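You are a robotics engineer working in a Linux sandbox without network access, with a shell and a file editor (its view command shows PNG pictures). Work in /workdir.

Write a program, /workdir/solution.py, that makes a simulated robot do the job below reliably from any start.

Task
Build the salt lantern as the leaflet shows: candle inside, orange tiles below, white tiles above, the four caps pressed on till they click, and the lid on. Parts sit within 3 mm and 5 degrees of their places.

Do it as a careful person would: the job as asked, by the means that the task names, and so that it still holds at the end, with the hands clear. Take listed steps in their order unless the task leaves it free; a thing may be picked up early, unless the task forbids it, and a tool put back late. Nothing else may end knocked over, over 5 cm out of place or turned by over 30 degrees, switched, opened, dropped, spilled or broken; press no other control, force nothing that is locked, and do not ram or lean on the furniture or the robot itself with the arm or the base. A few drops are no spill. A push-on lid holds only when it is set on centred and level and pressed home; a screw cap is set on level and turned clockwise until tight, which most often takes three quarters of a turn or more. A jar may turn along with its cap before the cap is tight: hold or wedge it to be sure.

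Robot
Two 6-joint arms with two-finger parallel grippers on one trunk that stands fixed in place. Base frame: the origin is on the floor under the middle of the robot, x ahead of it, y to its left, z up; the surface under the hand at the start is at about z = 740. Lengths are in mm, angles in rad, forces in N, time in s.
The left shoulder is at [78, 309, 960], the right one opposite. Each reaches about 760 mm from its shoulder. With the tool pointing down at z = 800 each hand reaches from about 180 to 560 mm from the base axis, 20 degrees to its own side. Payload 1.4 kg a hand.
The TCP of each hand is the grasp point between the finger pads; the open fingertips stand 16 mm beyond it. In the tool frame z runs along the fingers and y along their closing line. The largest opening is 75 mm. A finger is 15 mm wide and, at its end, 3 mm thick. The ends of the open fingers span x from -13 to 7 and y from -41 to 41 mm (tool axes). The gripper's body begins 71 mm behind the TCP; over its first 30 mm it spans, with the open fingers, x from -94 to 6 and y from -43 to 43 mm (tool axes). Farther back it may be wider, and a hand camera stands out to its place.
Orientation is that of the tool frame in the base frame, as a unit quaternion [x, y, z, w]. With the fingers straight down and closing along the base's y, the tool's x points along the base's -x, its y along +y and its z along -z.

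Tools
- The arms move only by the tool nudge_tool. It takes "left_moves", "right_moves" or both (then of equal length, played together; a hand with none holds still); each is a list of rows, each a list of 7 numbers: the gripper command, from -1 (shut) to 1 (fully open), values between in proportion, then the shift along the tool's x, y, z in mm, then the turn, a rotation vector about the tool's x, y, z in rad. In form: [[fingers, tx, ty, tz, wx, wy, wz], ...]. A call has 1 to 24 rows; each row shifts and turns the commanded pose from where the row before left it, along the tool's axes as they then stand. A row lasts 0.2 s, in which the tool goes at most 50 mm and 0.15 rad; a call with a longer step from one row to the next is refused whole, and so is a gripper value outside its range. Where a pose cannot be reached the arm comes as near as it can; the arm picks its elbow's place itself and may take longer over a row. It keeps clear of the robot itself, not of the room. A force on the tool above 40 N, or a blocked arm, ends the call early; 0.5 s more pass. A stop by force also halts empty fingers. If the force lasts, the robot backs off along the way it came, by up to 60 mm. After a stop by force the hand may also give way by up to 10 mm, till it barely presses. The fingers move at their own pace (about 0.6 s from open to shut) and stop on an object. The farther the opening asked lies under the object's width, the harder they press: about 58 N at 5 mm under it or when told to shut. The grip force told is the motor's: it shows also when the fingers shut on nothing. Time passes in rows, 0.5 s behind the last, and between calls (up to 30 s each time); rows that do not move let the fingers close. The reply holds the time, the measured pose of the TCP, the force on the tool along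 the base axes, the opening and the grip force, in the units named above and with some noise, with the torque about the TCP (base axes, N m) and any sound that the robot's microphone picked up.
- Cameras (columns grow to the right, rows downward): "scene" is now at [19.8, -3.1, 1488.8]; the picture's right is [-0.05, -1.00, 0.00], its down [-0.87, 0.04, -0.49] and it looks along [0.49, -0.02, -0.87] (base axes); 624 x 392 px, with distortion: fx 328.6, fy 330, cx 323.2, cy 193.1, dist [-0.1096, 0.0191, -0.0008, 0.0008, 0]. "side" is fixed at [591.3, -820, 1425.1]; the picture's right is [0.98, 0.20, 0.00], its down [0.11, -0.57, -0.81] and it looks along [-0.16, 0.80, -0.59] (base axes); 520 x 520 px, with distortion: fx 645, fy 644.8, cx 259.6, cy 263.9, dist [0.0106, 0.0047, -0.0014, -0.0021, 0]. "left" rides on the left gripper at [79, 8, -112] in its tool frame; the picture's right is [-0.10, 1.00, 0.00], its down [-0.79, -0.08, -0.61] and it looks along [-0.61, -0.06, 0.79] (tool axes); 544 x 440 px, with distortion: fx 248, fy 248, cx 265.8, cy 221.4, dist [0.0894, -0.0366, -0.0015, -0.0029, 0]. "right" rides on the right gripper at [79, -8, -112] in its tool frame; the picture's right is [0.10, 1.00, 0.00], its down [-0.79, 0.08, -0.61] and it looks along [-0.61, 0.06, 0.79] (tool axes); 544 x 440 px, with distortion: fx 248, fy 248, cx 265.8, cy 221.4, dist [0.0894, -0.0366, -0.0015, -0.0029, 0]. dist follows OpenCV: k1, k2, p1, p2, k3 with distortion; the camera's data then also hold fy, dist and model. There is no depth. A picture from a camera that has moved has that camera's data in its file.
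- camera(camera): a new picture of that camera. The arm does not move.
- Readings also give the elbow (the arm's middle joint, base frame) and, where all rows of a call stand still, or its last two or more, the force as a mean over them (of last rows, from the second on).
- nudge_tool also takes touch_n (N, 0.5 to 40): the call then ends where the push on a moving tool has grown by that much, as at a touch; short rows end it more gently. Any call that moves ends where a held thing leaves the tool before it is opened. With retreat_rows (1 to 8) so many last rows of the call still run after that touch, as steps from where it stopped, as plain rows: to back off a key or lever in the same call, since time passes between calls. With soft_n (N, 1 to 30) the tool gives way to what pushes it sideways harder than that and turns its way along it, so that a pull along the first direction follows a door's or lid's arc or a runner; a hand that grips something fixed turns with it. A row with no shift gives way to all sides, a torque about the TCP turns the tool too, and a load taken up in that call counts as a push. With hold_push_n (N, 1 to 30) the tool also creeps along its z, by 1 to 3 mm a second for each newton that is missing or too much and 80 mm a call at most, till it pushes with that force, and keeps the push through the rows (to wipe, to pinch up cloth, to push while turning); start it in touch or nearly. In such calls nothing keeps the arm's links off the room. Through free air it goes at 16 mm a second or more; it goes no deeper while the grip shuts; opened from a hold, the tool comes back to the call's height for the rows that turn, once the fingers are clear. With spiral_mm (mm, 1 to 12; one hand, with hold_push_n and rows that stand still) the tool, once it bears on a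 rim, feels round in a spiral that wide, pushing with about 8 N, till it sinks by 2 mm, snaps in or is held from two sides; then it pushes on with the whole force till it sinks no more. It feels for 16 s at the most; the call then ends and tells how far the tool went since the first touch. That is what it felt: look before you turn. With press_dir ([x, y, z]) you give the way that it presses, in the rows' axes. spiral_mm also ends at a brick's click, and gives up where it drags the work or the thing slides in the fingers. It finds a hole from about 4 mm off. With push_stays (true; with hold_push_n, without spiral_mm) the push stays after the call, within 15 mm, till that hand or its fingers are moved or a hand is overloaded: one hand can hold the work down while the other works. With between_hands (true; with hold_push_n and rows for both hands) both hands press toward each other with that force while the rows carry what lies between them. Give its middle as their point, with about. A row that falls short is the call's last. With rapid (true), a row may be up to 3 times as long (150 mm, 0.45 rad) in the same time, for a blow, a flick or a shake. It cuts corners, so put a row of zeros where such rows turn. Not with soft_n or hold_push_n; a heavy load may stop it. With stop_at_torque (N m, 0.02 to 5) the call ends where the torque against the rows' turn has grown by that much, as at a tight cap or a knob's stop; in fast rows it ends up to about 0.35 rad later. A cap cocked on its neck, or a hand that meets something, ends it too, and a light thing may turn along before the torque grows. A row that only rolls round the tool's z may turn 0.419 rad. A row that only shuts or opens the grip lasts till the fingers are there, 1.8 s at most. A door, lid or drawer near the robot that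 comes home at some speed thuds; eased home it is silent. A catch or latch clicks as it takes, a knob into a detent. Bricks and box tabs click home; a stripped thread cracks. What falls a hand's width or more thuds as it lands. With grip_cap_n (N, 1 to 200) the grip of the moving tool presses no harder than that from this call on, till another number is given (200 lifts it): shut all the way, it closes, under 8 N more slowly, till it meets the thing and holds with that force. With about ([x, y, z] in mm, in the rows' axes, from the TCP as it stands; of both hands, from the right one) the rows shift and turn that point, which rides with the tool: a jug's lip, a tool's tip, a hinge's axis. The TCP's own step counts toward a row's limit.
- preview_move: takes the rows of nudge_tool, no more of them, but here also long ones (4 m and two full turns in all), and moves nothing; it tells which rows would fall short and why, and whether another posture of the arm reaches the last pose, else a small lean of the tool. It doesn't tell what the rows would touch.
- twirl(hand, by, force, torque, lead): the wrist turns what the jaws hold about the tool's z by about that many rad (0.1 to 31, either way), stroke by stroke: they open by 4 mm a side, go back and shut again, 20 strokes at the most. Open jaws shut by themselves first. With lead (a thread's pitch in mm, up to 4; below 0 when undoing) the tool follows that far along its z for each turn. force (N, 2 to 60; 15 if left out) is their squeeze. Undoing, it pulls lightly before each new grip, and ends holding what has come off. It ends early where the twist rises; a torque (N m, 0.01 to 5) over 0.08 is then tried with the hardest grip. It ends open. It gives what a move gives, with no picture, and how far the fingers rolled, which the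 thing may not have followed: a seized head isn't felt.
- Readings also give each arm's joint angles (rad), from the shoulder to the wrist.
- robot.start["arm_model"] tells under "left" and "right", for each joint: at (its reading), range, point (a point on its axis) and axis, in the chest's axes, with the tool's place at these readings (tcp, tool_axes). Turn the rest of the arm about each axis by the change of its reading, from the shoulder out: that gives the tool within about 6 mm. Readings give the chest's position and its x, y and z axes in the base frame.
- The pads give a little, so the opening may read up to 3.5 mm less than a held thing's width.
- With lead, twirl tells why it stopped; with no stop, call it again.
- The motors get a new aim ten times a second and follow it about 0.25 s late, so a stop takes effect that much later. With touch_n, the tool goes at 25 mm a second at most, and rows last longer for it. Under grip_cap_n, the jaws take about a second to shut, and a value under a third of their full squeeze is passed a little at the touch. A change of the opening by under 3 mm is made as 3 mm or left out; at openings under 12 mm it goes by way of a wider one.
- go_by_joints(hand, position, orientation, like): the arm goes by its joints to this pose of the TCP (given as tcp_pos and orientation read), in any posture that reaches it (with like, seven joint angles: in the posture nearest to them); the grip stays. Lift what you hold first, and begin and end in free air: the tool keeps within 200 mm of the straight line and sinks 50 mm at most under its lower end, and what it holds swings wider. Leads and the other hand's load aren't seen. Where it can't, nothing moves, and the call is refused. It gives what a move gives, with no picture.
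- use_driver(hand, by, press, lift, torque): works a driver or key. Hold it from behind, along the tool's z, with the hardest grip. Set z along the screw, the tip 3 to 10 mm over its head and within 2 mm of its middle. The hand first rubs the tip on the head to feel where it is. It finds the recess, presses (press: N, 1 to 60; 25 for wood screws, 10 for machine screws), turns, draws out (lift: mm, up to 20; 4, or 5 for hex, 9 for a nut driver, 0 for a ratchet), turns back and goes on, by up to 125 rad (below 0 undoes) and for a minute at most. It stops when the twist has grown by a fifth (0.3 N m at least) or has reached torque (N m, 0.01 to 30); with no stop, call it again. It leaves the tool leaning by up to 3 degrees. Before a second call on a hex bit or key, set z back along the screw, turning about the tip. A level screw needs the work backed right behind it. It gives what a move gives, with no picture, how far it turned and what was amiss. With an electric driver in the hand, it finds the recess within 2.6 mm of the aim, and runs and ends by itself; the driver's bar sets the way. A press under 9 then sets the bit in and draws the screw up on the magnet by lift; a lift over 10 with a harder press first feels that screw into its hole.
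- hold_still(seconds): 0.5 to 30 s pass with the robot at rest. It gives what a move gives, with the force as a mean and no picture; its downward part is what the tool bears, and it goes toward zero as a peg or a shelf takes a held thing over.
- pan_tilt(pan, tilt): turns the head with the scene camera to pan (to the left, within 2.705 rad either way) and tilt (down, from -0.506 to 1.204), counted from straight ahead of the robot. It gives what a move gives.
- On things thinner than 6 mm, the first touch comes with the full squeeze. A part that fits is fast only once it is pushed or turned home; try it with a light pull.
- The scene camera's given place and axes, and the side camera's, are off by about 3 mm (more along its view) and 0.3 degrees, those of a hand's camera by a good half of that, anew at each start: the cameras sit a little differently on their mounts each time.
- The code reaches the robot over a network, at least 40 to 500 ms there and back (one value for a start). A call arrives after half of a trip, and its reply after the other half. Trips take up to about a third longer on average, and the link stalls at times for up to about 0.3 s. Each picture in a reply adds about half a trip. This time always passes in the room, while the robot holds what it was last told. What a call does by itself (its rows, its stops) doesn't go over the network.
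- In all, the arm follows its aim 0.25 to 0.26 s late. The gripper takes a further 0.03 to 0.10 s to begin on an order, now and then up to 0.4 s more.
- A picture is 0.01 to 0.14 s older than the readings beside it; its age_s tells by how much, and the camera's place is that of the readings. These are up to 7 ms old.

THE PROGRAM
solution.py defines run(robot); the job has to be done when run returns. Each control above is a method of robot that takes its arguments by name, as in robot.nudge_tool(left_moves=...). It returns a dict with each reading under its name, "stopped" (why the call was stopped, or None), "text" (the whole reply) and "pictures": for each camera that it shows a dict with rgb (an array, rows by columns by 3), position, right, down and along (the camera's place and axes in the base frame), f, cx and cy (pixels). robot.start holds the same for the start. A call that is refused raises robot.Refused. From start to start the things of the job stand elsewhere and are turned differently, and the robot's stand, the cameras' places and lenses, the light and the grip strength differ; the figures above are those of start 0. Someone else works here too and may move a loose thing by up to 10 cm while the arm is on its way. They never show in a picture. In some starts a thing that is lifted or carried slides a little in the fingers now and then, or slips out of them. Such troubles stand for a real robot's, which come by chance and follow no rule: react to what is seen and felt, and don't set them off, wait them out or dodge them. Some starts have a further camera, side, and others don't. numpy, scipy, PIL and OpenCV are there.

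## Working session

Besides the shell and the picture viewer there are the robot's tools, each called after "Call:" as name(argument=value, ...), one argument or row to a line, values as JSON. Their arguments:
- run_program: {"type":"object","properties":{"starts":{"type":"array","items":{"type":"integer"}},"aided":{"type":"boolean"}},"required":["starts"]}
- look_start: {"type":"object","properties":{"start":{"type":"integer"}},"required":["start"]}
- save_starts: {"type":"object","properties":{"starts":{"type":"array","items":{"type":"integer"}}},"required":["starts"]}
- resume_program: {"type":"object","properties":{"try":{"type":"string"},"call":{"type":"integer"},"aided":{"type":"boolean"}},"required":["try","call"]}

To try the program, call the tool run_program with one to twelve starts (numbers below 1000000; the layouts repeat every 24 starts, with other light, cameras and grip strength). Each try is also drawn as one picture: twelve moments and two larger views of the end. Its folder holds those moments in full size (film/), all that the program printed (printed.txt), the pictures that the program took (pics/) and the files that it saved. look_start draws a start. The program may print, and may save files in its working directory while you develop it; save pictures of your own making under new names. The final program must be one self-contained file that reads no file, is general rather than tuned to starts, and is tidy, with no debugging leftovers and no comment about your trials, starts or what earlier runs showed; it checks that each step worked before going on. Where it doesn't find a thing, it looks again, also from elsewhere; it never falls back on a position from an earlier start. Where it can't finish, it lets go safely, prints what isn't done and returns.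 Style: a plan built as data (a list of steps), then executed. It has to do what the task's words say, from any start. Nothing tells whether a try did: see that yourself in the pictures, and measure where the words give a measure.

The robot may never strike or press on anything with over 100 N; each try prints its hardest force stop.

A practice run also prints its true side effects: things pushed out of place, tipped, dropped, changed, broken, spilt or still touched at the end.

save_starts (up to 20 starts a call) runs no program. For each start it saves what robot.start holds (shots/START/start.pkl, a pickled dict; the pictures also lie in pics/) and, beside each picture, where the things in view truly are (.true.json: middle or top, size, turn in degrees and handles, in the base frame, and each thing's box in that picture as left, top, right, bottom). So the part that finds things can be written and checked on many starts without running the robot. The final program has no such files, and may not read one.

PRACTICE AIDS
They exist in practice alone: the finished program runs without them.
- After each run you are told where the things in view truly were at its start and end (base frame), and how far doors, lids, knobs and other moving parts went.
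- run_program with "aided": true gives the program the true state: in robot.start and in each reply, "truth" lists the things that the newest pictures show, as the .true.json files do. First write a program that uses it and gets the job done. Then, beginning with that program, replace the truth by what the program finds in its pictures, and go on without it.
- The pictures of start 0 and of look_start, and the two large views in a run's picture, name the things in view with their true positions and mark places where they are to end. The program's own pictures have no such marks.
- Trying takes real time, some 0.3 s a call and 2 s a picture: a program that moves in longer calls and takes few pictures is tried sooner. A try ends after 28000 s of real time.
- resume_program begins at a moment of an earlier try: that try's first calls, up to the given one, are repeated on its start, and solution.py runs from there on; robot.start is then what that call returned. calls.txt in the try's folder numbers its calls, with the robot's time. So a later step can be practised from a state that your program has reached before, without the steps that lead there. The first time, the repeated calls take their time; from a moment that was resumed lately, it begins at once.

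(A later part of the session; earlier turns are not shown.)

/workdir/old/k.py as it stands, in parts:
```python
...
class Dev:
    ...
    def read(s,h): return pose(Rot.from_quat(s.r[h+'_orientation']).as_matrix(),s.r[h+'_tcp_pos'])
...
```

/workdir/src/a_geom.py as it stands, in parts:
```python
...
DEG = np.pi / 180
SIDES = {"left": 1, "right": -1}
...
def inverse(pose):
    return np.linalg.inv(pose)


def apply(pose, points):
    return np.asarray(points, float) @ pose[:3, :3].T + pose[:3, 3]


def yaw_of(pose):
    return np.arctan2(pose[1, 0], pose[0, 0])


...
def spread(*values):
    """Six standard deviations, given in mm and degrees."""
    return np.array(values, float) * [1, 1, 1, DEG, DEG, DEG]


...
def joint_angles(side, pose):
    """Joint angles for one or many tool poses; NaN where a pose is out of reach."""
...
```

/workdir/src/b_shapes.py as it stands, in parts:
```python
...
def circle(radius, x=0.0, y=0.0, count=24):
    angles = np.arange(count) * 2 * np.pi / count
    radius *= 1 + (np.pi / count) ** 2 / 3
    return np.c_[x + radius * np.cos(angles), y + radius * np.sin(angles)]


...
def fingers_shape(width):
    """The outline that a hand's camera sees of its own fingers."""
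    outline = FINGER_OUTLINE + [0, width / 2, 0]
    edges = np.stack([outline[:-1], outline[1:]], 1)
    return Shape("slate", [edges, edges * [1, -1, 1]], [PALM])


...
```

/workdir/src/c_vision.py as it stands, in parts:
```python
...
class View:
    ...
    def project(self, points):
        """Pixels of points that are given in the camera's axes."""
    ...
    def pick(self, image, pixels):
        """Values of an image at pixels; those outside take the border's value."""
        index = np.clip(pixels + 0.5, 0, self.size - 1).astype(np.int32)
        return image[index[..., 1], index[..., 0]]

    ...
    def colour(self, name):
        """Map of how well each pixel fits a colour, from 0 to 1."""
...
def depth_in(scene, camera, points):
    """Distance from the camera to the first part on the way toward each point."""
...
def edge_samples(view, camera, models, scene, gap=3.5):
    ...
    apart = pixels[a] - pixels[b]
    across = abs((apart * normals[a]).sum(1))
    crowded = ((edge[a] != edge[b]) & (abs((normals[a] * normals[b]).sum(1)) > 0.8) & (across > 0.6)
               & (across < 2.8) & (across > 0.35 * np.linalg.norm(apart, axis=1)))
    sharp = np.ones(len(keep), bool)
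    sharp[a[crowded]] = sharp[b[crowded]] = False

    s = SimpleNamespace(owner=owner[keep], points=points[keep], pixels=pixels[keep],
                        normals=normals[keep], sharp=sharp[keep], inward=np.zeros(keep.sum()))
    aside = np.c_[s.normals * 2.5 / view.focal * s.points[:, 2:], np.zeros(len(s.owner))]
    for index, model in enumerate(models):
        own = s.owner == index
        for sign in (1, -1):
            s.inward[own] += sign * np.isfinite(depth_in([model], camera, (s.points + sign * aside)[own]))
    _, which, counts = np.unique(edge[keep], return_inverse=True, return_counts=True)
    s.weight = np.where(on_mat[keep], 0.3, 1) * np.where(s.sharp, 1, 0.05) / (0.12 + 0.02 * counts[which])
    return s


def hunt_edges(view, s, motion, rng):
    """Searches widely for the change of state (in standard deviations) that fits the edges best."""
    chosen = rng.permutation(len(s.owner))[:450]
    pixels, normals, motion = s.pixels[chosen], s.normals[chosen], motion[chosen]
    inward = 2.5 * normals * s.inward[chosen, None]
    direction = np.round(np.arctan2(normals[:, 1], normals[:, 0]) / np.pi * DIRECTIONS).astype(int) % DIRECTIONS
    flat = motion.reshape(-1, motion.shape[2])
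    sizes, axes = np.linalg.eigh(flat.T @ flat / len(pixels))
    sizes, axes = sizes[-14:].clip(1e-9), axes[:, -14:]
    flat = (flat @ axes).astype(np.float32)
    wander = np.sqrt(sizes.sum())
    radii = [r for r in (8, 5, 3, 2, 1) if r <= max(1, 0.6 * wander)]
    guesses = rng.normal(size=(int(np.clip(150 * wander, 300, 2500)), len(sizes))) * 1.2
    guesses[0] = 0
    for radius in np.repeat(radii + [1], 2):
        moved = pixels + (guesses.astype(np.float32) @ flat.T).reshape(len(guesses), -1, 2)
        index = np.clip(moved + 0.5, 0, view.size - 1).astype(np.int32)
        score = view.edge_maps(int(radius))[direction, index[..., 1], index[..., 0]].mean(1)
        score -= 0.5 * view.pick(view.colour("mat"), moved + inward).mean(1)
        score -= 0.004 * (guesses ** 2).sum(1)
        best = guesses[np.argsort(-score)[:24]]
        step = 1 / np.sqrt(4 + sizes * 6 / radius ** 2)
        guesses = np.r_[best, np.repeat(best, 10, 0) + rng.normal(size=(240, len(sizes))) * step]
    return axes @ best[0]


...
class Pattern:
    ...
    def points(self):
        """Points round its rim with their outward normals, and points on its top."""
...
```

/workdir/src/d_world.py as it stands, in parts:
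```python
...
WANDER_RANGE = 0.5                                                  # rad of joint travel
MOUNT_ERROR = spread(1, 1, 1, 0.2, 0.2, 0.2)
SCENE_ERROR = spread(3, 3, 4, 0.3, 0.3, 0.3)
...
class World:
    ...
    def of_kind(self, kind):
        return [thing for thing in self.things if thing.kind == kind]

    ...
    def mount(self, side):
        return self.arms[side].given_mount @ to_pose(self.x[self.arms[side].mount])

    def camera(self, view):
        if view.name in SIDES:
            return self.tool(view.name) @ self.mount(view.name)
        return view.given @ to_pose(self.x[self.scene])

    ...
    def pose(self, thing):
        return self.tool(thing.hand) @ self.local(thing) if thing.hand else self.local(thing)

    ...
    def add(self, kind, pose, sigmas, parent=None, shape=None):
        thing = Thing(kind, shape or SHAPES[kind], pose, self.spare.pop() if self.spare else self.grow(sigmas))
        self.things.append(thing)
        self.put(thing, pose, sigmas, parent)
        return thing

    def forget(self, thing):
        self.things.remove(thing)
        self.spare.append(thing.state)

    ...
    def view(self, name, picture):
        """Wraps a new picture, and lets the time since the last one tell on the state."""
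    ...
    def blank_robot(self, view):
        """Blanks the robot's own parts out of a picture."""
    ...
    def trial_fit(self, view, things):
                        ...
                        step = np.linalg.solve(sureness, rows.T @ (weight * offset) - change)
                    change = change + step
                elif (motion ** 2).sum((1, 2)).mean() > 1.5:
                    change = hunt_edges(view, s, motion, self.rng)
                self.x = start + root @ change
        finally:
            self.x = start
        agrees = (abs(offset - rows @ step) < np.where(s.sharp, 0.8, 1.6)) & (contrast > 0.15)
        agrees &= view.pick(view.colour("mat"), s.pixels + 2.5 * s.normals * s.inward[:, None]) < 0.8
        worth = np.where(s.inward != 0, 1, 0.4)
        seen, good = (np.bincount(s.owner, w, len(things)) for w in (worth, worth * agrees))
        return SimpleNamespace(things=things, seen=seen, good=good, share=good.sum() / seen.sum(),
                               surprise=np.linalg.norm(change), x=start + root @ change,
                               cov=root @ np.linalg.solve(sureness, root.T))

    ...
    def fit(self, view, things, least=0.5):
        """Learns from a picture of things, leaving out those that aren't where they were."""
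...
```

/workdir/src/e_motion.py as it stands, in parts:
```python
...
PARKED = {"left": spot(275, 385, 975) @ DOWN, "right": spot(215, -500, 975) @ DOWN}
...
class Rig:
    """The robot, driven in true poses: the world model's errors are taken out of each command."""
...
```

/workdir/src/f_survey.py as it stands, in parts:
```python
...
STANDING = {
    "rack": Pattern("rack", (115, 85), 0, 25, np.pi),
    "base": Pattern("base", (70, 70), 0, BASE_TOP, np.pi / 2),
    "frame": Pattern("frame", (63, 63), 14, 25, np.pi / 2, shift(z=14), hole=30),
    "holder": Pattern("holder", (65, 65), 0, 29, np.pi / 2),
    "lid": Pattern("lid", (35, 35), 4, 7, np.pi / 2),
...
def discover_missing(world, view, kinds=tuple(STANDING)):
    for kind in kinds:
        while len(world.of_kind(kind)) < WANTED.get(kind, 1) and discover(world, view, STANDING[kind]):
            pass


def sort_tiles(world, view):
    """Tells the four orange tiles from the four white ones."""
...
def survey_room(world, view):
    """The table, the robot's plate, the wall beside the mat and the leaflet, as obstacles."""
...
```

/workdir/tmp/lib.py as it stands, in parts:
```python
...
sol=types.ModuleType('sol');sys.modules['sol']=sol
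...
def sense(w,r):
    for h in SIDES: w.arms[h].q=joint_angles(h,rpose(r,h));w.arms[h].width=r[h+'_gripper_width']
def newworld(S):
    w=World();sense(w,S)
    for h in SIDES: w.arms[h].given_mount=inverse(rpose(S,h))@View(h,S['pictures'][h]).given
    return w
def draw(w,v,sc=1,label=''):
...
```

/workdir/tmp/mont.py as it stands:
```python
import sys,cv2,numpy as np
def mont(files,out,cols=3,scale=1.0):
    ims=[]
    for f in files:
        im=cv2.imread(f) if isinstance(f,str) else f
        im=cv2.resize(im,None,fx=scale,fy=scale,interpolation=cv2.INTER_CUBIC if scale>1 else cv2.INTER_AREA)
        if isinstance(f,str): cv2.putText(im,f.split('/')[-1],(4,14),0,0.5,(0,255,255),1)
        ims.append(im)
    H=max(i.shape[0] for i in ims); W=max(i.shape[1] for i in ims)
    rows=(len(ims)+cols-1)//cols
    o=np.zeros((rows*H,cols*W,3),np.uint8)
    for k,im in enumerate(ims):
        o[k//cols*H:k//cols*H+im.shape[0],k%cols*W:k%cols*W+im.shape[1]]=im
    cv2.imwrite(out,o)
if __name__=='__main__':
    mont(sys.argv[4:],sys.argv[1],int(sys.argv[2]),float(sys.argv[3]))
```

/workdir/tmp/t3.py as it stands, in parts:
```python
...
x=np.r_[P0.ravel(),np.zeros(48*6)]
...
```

View /workdir/tmp/a.png

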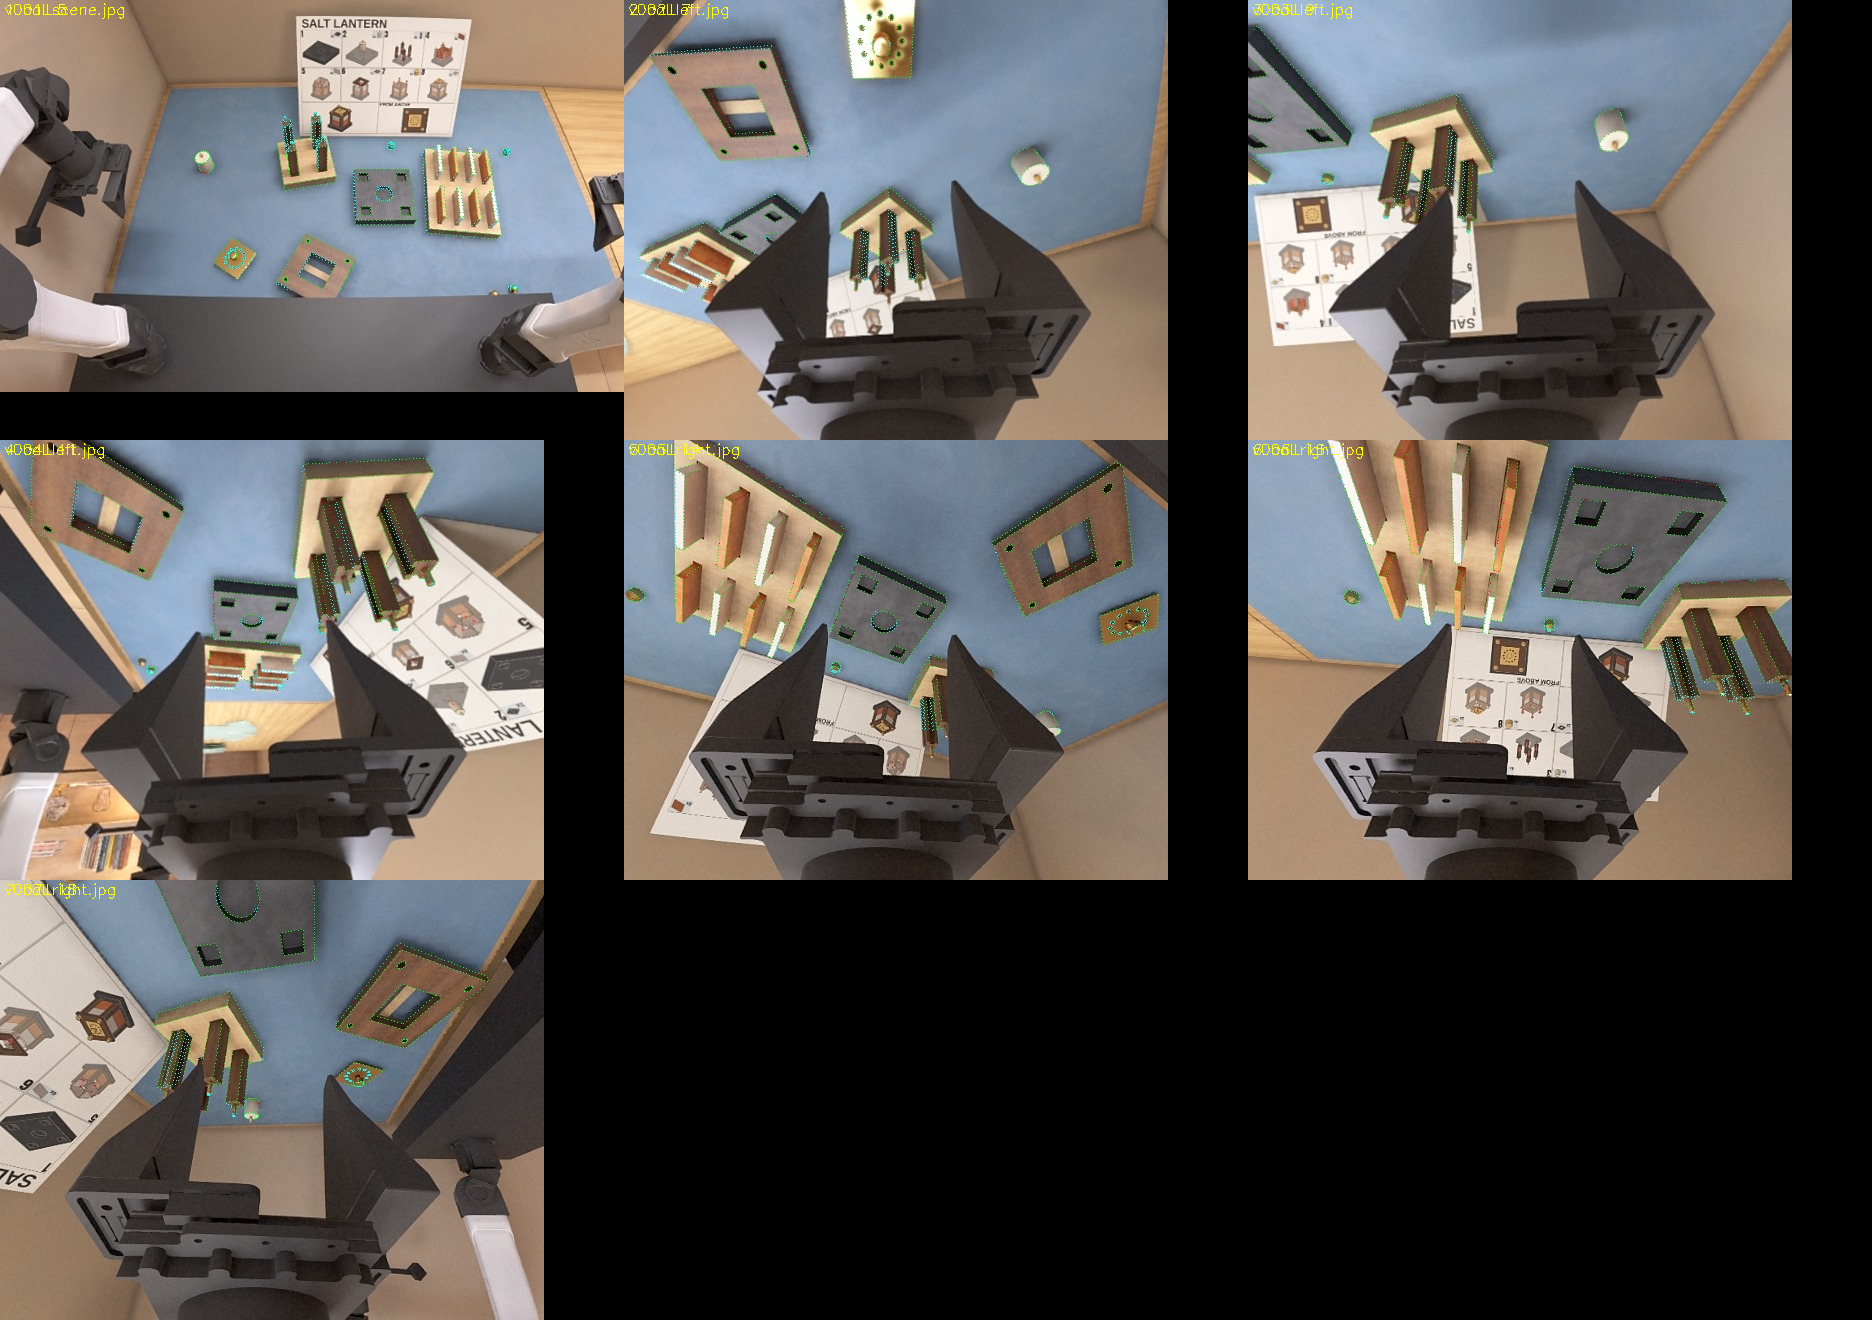

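View /workdir/start0/pics/000_scene.png

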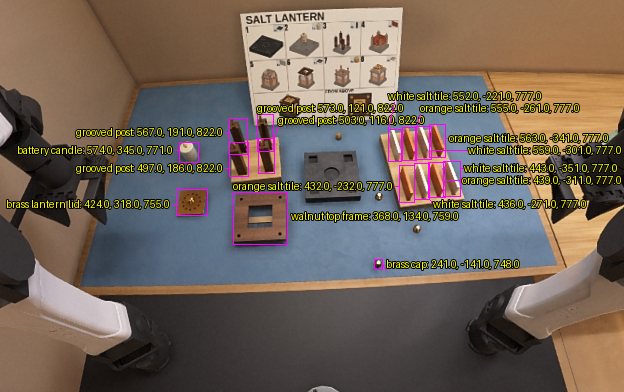

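```bash
cd /workdir && cat tmp/t3.py; cat > tmp/t4.py <<'E'
from lib import *
sol.MOUNT_ERROR[:]=spread(2,2,4,.25,.25,.25)
out=[];ims=[]
for k in range(24):
    S=pickle.load(open(f'shots/{k}/start.pkl','rb'))
    w=newworld(S)
    for h in SIDES:
        v=w.view(h,S['pictures'][h])
        f=w.add("fingers",np.eye(4),np.full(6,1e-4),shape=fingers_shape(w.arms[h].width));f.hand=h
        ok=w.fit(v,[f],0.3)
        m=w.x[w.arms[h].mount]/spread(1,1,1,1,1,1)
        tip=apply(w.arms[h].given_mount@inverse(w.mount(h)),(0,0,0))
        print(k,h,ok,'%.2f'%f.fit,m,tip);out.append(np.r_[m,tip])
        w.forget(f)
out=np.array(out);print(out[::2].mean(0),out[::2].std(0));print(out[1::2].mean(0),out[1::2].std(0))
E
python3 tmp/t4.py
```

```text
from lib import *
from scipy.optimize import least_squares
from scipy.sparse import lil_matrix
G={'left':to_pose([80,9.15,-111.45,*np.array([-28.47,-31.40,91.79])*DEG]),'right':to_pose([79.45,-6.95,-112.4,*np.array([-30.57,-27.69,81.09])*DEG])}
V=[]
for s in range(24):
    S=pickle.load(open(f'shots/{s}/start.pkl','rb'))
    for j,h in enumerate(SIDES): V.append((View(h,S['pictures'][h]),h,2*s+j,S[h+'_gripper_width']))
L=pickle.load(open('runs/006_start0/log.pkl','rb'));k=0
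for n,kw,r in L:
    if 'clock' in r: last=r
    if n=='camera' and k<10: h=kw['camera'];k+=1;V.append((View(h,r['pictures'][h]),h,int(h=='right'),last[h+'_gripper_width']))
for v,*_ in V: v.rgb=v.rgb;v.clear=None
# outer base, kink, outer tip, inner tip, far tip, far mid, far base
P0=np.array([(10,25,-51),(8,7,-13),(5,2.5,16),(5,0,16),(-8,0,14),(-18,.5,5),(-56,2,-51)],float)
def pts(P,wd,seg,t,sg):
    p=P[seg]+(P[seg+1]-P[seg])*t[:,None];return np.c_[p[:,0],sg*(p[:,1]+wd/2),p[:,2]]
cnt=[14,8,2,3,4,12];seg=np.repeat(np.arange(6),cnt);t=np.concatenate([(np.arange(c)+.5)/c*(.85 if i==5 else 1) for i,c in enumerate(cnt)])
seg=np.r_[seg,seg];t=np.r_[t,t];sg=np.repeat([1,-1],len(t)//2)
x=np.r_[P0.ravel(),np.zeros(48*6)]
def proj(x,v,h,m,wd,dt=0): return v.project(apply(inverse(G[h]@to_pose(x[21+6*m:27+6*m])),pts(x[:21].reshape(7,3),wd,seg,t+dt,sg)))
for it,reach in enumerate((7,6,5,4,3,2,2,1.5)):
    D=[]
    for v,h,m,wd in V:
        uv=proj(x,v,h,m,wd);N=(proj(x,v,h,m,wd,.01)-uv)[:,::-1]*[1,-1];N/=np.linalg.norm(N,axis=1)[:,None]
        o,c=v.nearest_edges(uv,N,reach)
        if wd<30: c=c*(seg<3)
        D.append((N,(uv*N).sum(1)+o,c*(3 if wd<70 else 1)))
    def f(x): return np.concatenate([c*((proj(x,*a)*N).sum(1)-tar) for a,(N,tar,c) in zip(V,D)]+[(x[21:].reshape(-1,6)/MOUNT_ERROR*.3).ravel(),(x[:21]-P0.ravel())*.03])
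    sp=lil_matrix((len(f(x)),len(x)));n=len(t)
    for i,a in enumerate(V): sp[i*n:i*n+n,:21]=1;sp[i*n:i*n+n,21+6*a[2]:27+6*a[2]]=1
    for i in range(288): sp[len(V)*n+i,21+i]=1
    sp[-21:,:21]=1
    x=least_squares(f,x,jac_sparsity=sp,loss='cauchy',f_scale=reach/4,x_scale=np.r_[np.ones(21),np.tile([1,1,1,.005,.005,.005],48)],max_nfev=15).x
    r=f(x)[:len(V)*n];print(reach,np.median(abs(r)),np.mean(abs(r)<.5))
print(x[:21].reshape(7,3));M=x[21:].reshape(24,2,6)*[1,1,1,57.3,57.3,57.3];print(M.mean(0),M.std(0),M[0])
ims=[]
for v,h,m,wd in V[2:6]+V[-6:-2]:
    im=cv2.resize((255*(v.rgb[...,::-1]/255.)**.6).astype(np.uint8),None,fx=2,fy=2,interpolation=cv2.INTER_CUBIC)
    for u in proj(x,v,h,m,wd): cv2.circle(im,tuple(np.round(u*2+.5).astype(int).tolist()),1,(0,255,0),-1)
    ims.append(im[320:660,140:960])
mont(ims,'tmp/a.png',2,1)
0 left True 0.59 [-1.41  1.5   0.85 -0.1   0.11  0.17] [1.78 1.31 0.39]
0 right True 0.71 [-1.02 -0.51  0.22  0.    0.    0.03] [-0.17  1.04 -0.49]
1 left True 0.30 [-2.27  0.36 -1.5  -0.14  0.11  0.33] [-0.54  1.94  1.62]
1 right True 0.56 [-1.4  -0.74 -1.6  -0.03  0.09  0.1 ] [-1.38  1.31  0.87]
2 left True 0.45 [-0.04  1.05  2.27 -0.05  0.06  0.05] [ 2.32  0.11 -1.08]
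2 right True 0.83 [-1.21  0.87 -1.4  -0.09 -0.08 -0.14] [0.16 1.41 1.76]
3 left True 0.51 [-1.27 -1.13  0.29 -0.01  0.1   0.18] [-0.79  0.94 -0.91]
3 right True 0.48 [ 0.26 -1.53 -0.97 -0.04  0.09  0.12] [-1.76 -0.31 -0.12]
4 left True 0.59 [-0.5   0.15  2.58 -0.15  0.07  0.1 ] [ 1.95  0.53 -1.74]
4 right True 0.91 [-1.76  0.07 -2.47 -0.1  -0.04 -0.08] [-1.07  1.97  2.13]
5 left True 0.56 [-1.2  -0.13  2.74 -0.1   0.13  0.17] [ 1.66  1.06 -2.11]
5 right True 0.57 [-0.44 -0.48  2.   -0.11  0.07  0.13] [ 1.07  0.17 -1.73]
6 left True 0.61 [-0.7   0.93  3.59 -0.05  0.09  0.15] [ 2.97  0.76 -2.21]
6 right True 0.73 [-0.59 -1.45 -1.64 -0.12 -0.04  0.12] [-1.83  0.85  0.59]
7 left True 0.53 [-3.15  1.14  0.39 -0.12  0.08  0.23] [1.09 3.06 0.57]
7 right True 0.47 [ 1.39 -0.85 -1.46 -0.18  0.   -0.19] [-1.33 -1.25  0.89]
8 left True 0.56 [-0.78  0.59  2.62 -0.05  0.12  0.07] [ 2.11  0.71 -1.64]
8 right True 0.49 [ 0.53 -1.75  5.32 -0.17  0.08 -0.04] [ 2.11 -0.91 -5.05]
9 left True 0.83 [-1.75 -0.83 -0.5  -0.05  0.17  0.17] [-0.99  1.24 -0.04]
9 right True 0.97 [-0.44 -0.75  0.8  -0.12  0.07  0.22] [ 0.16  0.24 -0.92]
10 left True 0.52 [-1.05  0.12 -0.7  -0.07  0.21  0.14] [-0.24  0.52  0.73]
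10 right True 0.38 [ 0.57 -0.31 -0.38 -0.02  0.13  0.14] [-0.54 -0.85  0.13]
11 left True 0.58 [-1.   -0.52 -2.01  0.04  0.16  0.18] [-1.77  0.42  1.22]
11 right True 0.60 [-0.16 -2.1  -2.17 -0.03 -0.1  -0.08] [-2.89  0.69  0.47]
12 left True 0.44 [-1.37  1.32 -0.08 -0.11  0.16  0.25] [1.1  1.08 1.02]
12 right True 0.38 [ 0.29 -0.23 -1.72  0.01  0.    0.07] [-1.28 -0.18  1.2 ]
13 left True 0.69 [-1.42 -1.77  1.05 -0.03  0.03  0.12] [-0.83  1.26 -1.87]
13 right True 0.37 [ 0.49 -0.19  2.46  0.01  0.03 -0.08] [ 1.29 -0.68 -2.07]
14 left True 0.52 [-2.22 -3.09  3.41  0.12  0.11  0.17] [-0.76  1.9  -4.74]
14 right True 0.87 [ 0.03 -0.86 -0.64 -0.04  0.02  0.01] [-1.01  0.01  0.03]
15 left True 0.51 [-0.61 -0.44  0.83 -0.03  0.06  0.12] [ 0.17  0.46 -0.88]
15 right True 0.86 [-0.42  0.64 -0.95 -0.09 -0.11 -0.11] [0.18 0.68 1.28]
16 left True 0.64 [-1.75  0.46 -0.67 -0.    0.12  0.28] [-0.18  1.43  0.82]
16 right True 0.60 [ 0.61 -2.11  2.2  -0.24  0.06 -0.15] [ 0.06 -0.75 -2.69]
17 left True 0.59 [-1.01  0.11  1.75 -0.1   0.13  0.22] [ 1.27  0.81 -1.18]
17 right True 0.58 [ 0.11  0.39  1.7  -0.05  0.06  0.08] [ 1.41 -0.41 -1.04]
18 left True 0.58 [ 0.01  1.84  5.5  -0.15  0.2   0.04] [ 5.13  0.03 -3.04]
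18 right True 0.48 [-1.63 -1.2   0.62 -0.09 -0.01  0.09] [-0.23  1.69 -1.1 ]
19 left True 0.45 [-2.89  0.68  0.13 -0.16 -0.01  0.05] [0.64 2.99 0.54]
19 right True 0.31 [-0.18 -0.58 -1.57 -0.08  0.06  0.08] [-1.25  0.16  1.  ]
20 left True 0.63 [-1.26  0.4  -1.74  0.02  0.15  0.1 ] [-0.88  0.81  1.59]
20 right True 0.48 [-0.21 -0.37  1.95 -0.03  0.15  0.15] [ 0.93 -0.24 -1.74]
21 left True 0.34 [ 0.53  0.33 -1.31 -0.01  0.13  0.13] [-0.43 -0.91  1.25]
21 right True 0.31 [-0.55 -0.2   0.9  -0.21 -0.02  0.14] [ 0.86  0.5  -0.55]
22 left True 0.48 [ 0.28  1.63 -1.7  -0.1   0.16  0.1 ] [ 0.51 -0.62  2.48]
22 right True 0.72 [ 1.07 -0.85  2.54  0.12  0.05 -0.12] [ 0.54 -1.22 -2.69]
23 left True 0.58 [-0.88 -0.27  1.74  0.02  0.16  0.26] [ 0.76  0.55 -1.57]
23 right True 0.43 [-0.29  0.1   2.33 -0.16 -0.05 -0.  ] [ 1.85  0.24 -1.56]
[-1.15  0.18  0.81 -0.06  0.12  0.16  0.67  0.93 -0.45] [0.89 1.1  1.93 0.07 0.05 0.07 1.54 0.91 1.7 ]
[-0.21 -0.62  0.25 -0.08  0.02  0.02 -0.17  0.17 -0.48] [0.79 0.77 1.94 0.08 0.07 0.11 1.26 0.89 1.65]
```

```bash
cd /workdir && python3 - <<'E'
import re
def sub(f,a,b):
    s=open(f).read(); assert s.count(a)==1,(f,a,s.count(a)); open(f,'w').write(s.replace(a,b))
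sub('src/d_world.py','MOUNT_ERROR = spread(1, 1, 1, 0.2, 0.2, 0.2)','MOUNT_ERROR = spread(1.1, 1.1, 2.2, 0.18, 0.18, 0.18)')
sub('src/c_vision.py','''                        normals=normals[keep], sharp=sharp[keep], inward=np.zeros(keep.sum()))
    aside = np.c_[s.normals * 2.5 / view.focal * s.points[:, 2:], np.zeros(len(s.owner))]
    for index, model in enumerate(models):
        own = s.owner == index
        for sign in (1, -1):
            s.inward[own] += sign * np.isfinite(depth_in([model], camera, (s.points + sign * aside)[own]))
''','''                        normals=normals[keep], sharp=sharp[keep])
    aside = np.c_[s.normals * 2.5 / view.focal * s.points[:, 2:], np.zeros(len(s.owner))]
    beside = np.zeros((2, len(s.owner)))
    for index, model in enumerate(models):
        own = s.owner == index
        beside[:, own] = [np.isfinite(depth_in([model], camera, (s.points + sign * aside)[own])) for sign in (1, -1)]
    s.inward, s.solid = beside[0] - beside[1], beside.max(0)
''')
sub('src/c_vision.py','score -= 0.5 * view.pick(view.colour("mat"), moved + inward).mean(1)','score -= 0.5 * (view.pick(view.colour("mat"), moved + inward) * s.solid[chosen]).mean(1)')
sub('src/d_world.py','s.pixels + 2.5 * s.normals * s.inward[:, None]) < 0.8','s.pixels + 2.5 * s.normals * s.inward[:, None]) * s.solid < 0.8')
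E
cat > tmp/shots.py <<'E'
from lib import *
# offline worlds from the saved start pictures
W={}
ims=[]
for k in range(24):
    S=pickle.load(open(f'shots/{k}/start.pkl','rb'))
    rig=Rig(SimpleNamespace(start=S));w=rig.world
    v=w.view('scene',S['pictures']['scene']);w.blank_robot(v)
    t=time.time();discover_missing(w,v);sort_tiles(w,v);rig.room=survey_room(w,v)
    f=lambda t:'%s(%d,%d,%d)'%(t.kind[:3],*w.pose(t)[:2,3],yaw_of(w.pose(t))/DEG) if t.kind not in('cap','candle') else '%s(%d,%d)'%(t.kind[:3],*w.pose(t)[:2,3])
    print(k,' '.join(f(t) for t in w.things if t.kind in STANDING),'leaf',rig.room[3].pose[:2,3].round(),'wall',rig.room[2].boxes[0,0,1],'%.0fs'%(time.time()-t))
    for h in SIDES: w.arms[h].q=joint_angles(h,PARKED[h])
    rig.robot=None;rig.reply=None;W[k]=rig
pickle.dump(W,open('tmp/worlds.pkl','wb'))
E
python3 tmp/shots.py; sed -i 's/^sol.MOUNT_ERROR.*//' tmp/t4.py; python3 tmp/t4.py | awk '{print $4}' | tr '\n' ' '; rm tmp/V3.pkl
```

```text
0 rac(504,-285,5) bas(486,-46,0) fra(373,134,0) hol(540,154,4) lid(429,318,0) can(580,345) cap(623,-74) cap(247,-140) cap(423,-164) cap(329,-247) leaf [684. -42.] wall 598.0 3s
1 rac(468,-237,8) bas(481,-47,0) fra(363,158,8) hol(578,120,-9) lid(332,366,23) can(596,365) cap(296,-243) cap(278,-312) cap(622,-346) cap(621,-32) leaf [674. -64.] wall 598.0 2s
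2 rac(689,-633,39) bas(532,-102,0) fra(328,-20,-22) lid(453,207,37) can(439,359) cap(460,-481) cap(593,-484) cap(330,-210) leaf [715. 204.] wall 534.0 2s
3 rac(401,-260,-1) bas(432,-43,0) fra(349,199,-2) hol(538,158,4) lid(258,319,2) can(477,292) cap(246,-312) cap(418,-444) leaf [629.  -4.] wall 602.0 2s
4 rac(481,-354,8) bas(476,-94,0) fra(378,62,4) hol(551,71,-2) lid(376,283,-21) can(626,194) cap(316,-47) cap(436,-564) cap(264,-349) cap(307,-451) leaf [675. 158.] wall 550.0 2s
5 rac(403,-249,-1) bas(428,-48,0) fra(318,136,-10) hol(492,125,6) lid(470,357,32) can(380,403) cap(339,-446) cap(286,-120) cap(663,-193) leaf [605.  -2.] wall 594.0 2s
6 rac(453,-404,3) bas(481,-151,0) fra(276,-61,2) hol(537,49,-3) lid(468,196,13) cap(369,-234) cap(570,-264) cap(401,-283) cap(687,-460) leaf [675. 148.] wall 500.0 3s
7 rac(413,-257,-9) bas(480,-36,0) fra(335,147,36) hol(578,181,0) lid(412,334,-6) can(593,59) cap(300,-8) cap(230,-347) cap(676,-252) leaf [677.  -5.] wall 610.0 3s
8 rac(341,-295,6) bas(437,-94,0) fra(253,100,-20) hol(538,115,10) lid(271,281,-35) can(491,292) cap(323,-158) cap(217,-448) leaf [629. -12.] wall 554.0 3s
9 rac(494,-259,-3) bas(485,0,0) fra(286,91,-5) hol(144,-463,1) can(460,381) cap(523,-401) cap(410,-384) cap(323,-242) cap(300,-187) leaf [643. 236.] wall 630.0 3s
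10 rac(395,-248,-3) bas(436,1,0) fra(351,228,-3) hol(525,222,13) lid(471,391,-39) can(234,325) cap(240,-299) cap(435,-402) cap(226,-72) cap(218,-359) leaf [ 633. -242.] wall 646.0 3s
11 rac(412,-385,2) bas(434,-153,0) fra(271,-49,-10) hol(540,49,-2) lid(334,119,-49) can(547,229) cap(244,-163) cap(580,-375) leaf [626.  84.] wall 500.0 2s
12 rac(444,-294,-3) bas(483,-40,0) fra(400,215,-13) hol(561,146,0) lid(689,270,-30) can(276,194) cap(340,-4) cap(449,-424) cap(228,-163) cap(628,-168) leaf [673. -12.] wall 606.0 2s
13 rac(407,-246,0) bas(425,-31,0) fra(295,173,-26) hol(640,-633,0) lid(272,-79,2) can(340,303) cap(538,-115) cap(565,-12) leaf [615. 214.] wall 618.0 2s
14 rac(416,-276,-8) bas(485,-43,0) fra(293,88,-25) hol(549,141,2) lid(498,275,0) can(518,349) cap(326,-468) cap(422,-485) cap(629,-216) cap(575,-306) leaf [ 675. -102.] wall 598.0 3s
15 rac(312,-651,0) bas(473,-31,0) fra(343,162,-22) hol(535,165,11) lid(414,403,1) can(376,294) cap(325,-404) cap(686,-316) cap(377,-381) cap(274,-249) leaf [659.   2.] wall 618.0 3s
16 rac(347,-295,-9) bas(430,-83,0) fra(273,134,2) hol(514,116,-18) lid(568,325,-20) can(246,251) cap(223,-95) cap(550,-131) cap(419,-472) leaf [618. -39.] wall 562.0 3s
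17 rac(448,-331,-5) bas(433,-137,0) fra(246,22,-27) hol(533,53,10) lid(278,207,-31) can(529,315) cap(592,-174) leaf [623. -42.] wall 510.0 2s
18 rac(461,-369,0) bas(470,-149,0) fra(383,29,-2) hol(548,55,0) lid(597,198,-49) can(294,153) cap(291,-482) cap(322,-373) cap(618,-389) leaf [674. 130.] wall 500.0 3s
19 rac(371,-297,8) bas(432,-94,0) fra(312,94,29) hol(495,65,1) lid(371,272,-45) can(510,301) cap(286,-438) cap(554,-114) leaf [628. 166.] wall 550.0 3s
20 rac(389,-337,-1) bas(483,-100,0) fra(308,-20,24) hol(426,-639,-48) lid(400,173,-3) can(317,258) cap(367,-464) cap(358,-211) cap(604,-327) leaf [657. 202.] wall 542.0 3s
21 rac(392,-276,6) bas(428,-43,0) fra(219,58,0) hol(521,196,-22) lid(364,377,0) can(571,-53) cap(217,-373) cap(570,-221) leaf [623. -46.] wall 598.0 2s
22 rac(397,-387,-6) bas(428,-144,0) fra(283,44,-5) hol(492,34,2) lid(359,282,7) can(509,192) cap(671,-521) cap(614,-299) cap(520,-527) leaf [622. 179.] wall 502.0 3s
23 bas(434,-92,0) fra(332,118,11) hol(506,157,-2) lid(255,311,10) cap(243,-496) cap(472,-202) leaf [614. -10.] wall 554.0 3s
0.98 0.99 1.00 1.00 0.99 0.98 1.00 0.98 1.00 0.99 1.00 0.94 0.99 1.00 0.98 0.98 1.00 0.99 1.00 0.99 0.97 0.98 0.99 0.97 0.98 0.98 0.94 0.98 0.99 1.00 0.99 1.00 1.00 1.00 1.00 0.98 0.98 0.98 1.00 1.00 0.98 0.99 0.98 1.00 1.00 0.98 0.98 0.99 -0.04 -0.05 
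```

```bash
cd /workdir && cat > tmp/t5.py <<'E'
from lib import *
W=pickle.load(open('tmp/worlds.pkl','rb'));ims=[]
for k in map(int,sys.argv[1:]):
    S=pickle.load(open(f'shots/{k}/start.pkl','rb'));w=W[k].world;sense(w,S)
    v=w.view('scene',S['pictures']['scene']);w.blank_robot(v)
    im=draw(w,v,1,str(k));C=inverse(w.camera(v))
    for t in w.of_kind('cap'): cv2.circle(im,tuple(v.project(apply(C@w.pose(t),(0,0,8))).round().astype(int).tolist()),10,(255,0,255))
    for o in W[k].room[2:]:
        lo,hi=o.boxes[0]
        P=[(lo[0],lo[1],0),(lo[0],hi[1],0),(lo[0],hi[1],290),(lo[0],lo[1],290)] if o.owner=='leaflet' else [(x,lo[1],740) for x in range(200,800,100)]
        cv2.polylines(im,[v.project(apply(C@o.pose,P)).round().astype(np.int32)],True,(0,0,255))
    ims.append(im[:330])
mont(ims,'tmp/a.png',3,1)
E
python3 tmp/t5.py 2 9 12 13 15 20 23 6 5 7 22 17
```

```text
(no output)
```

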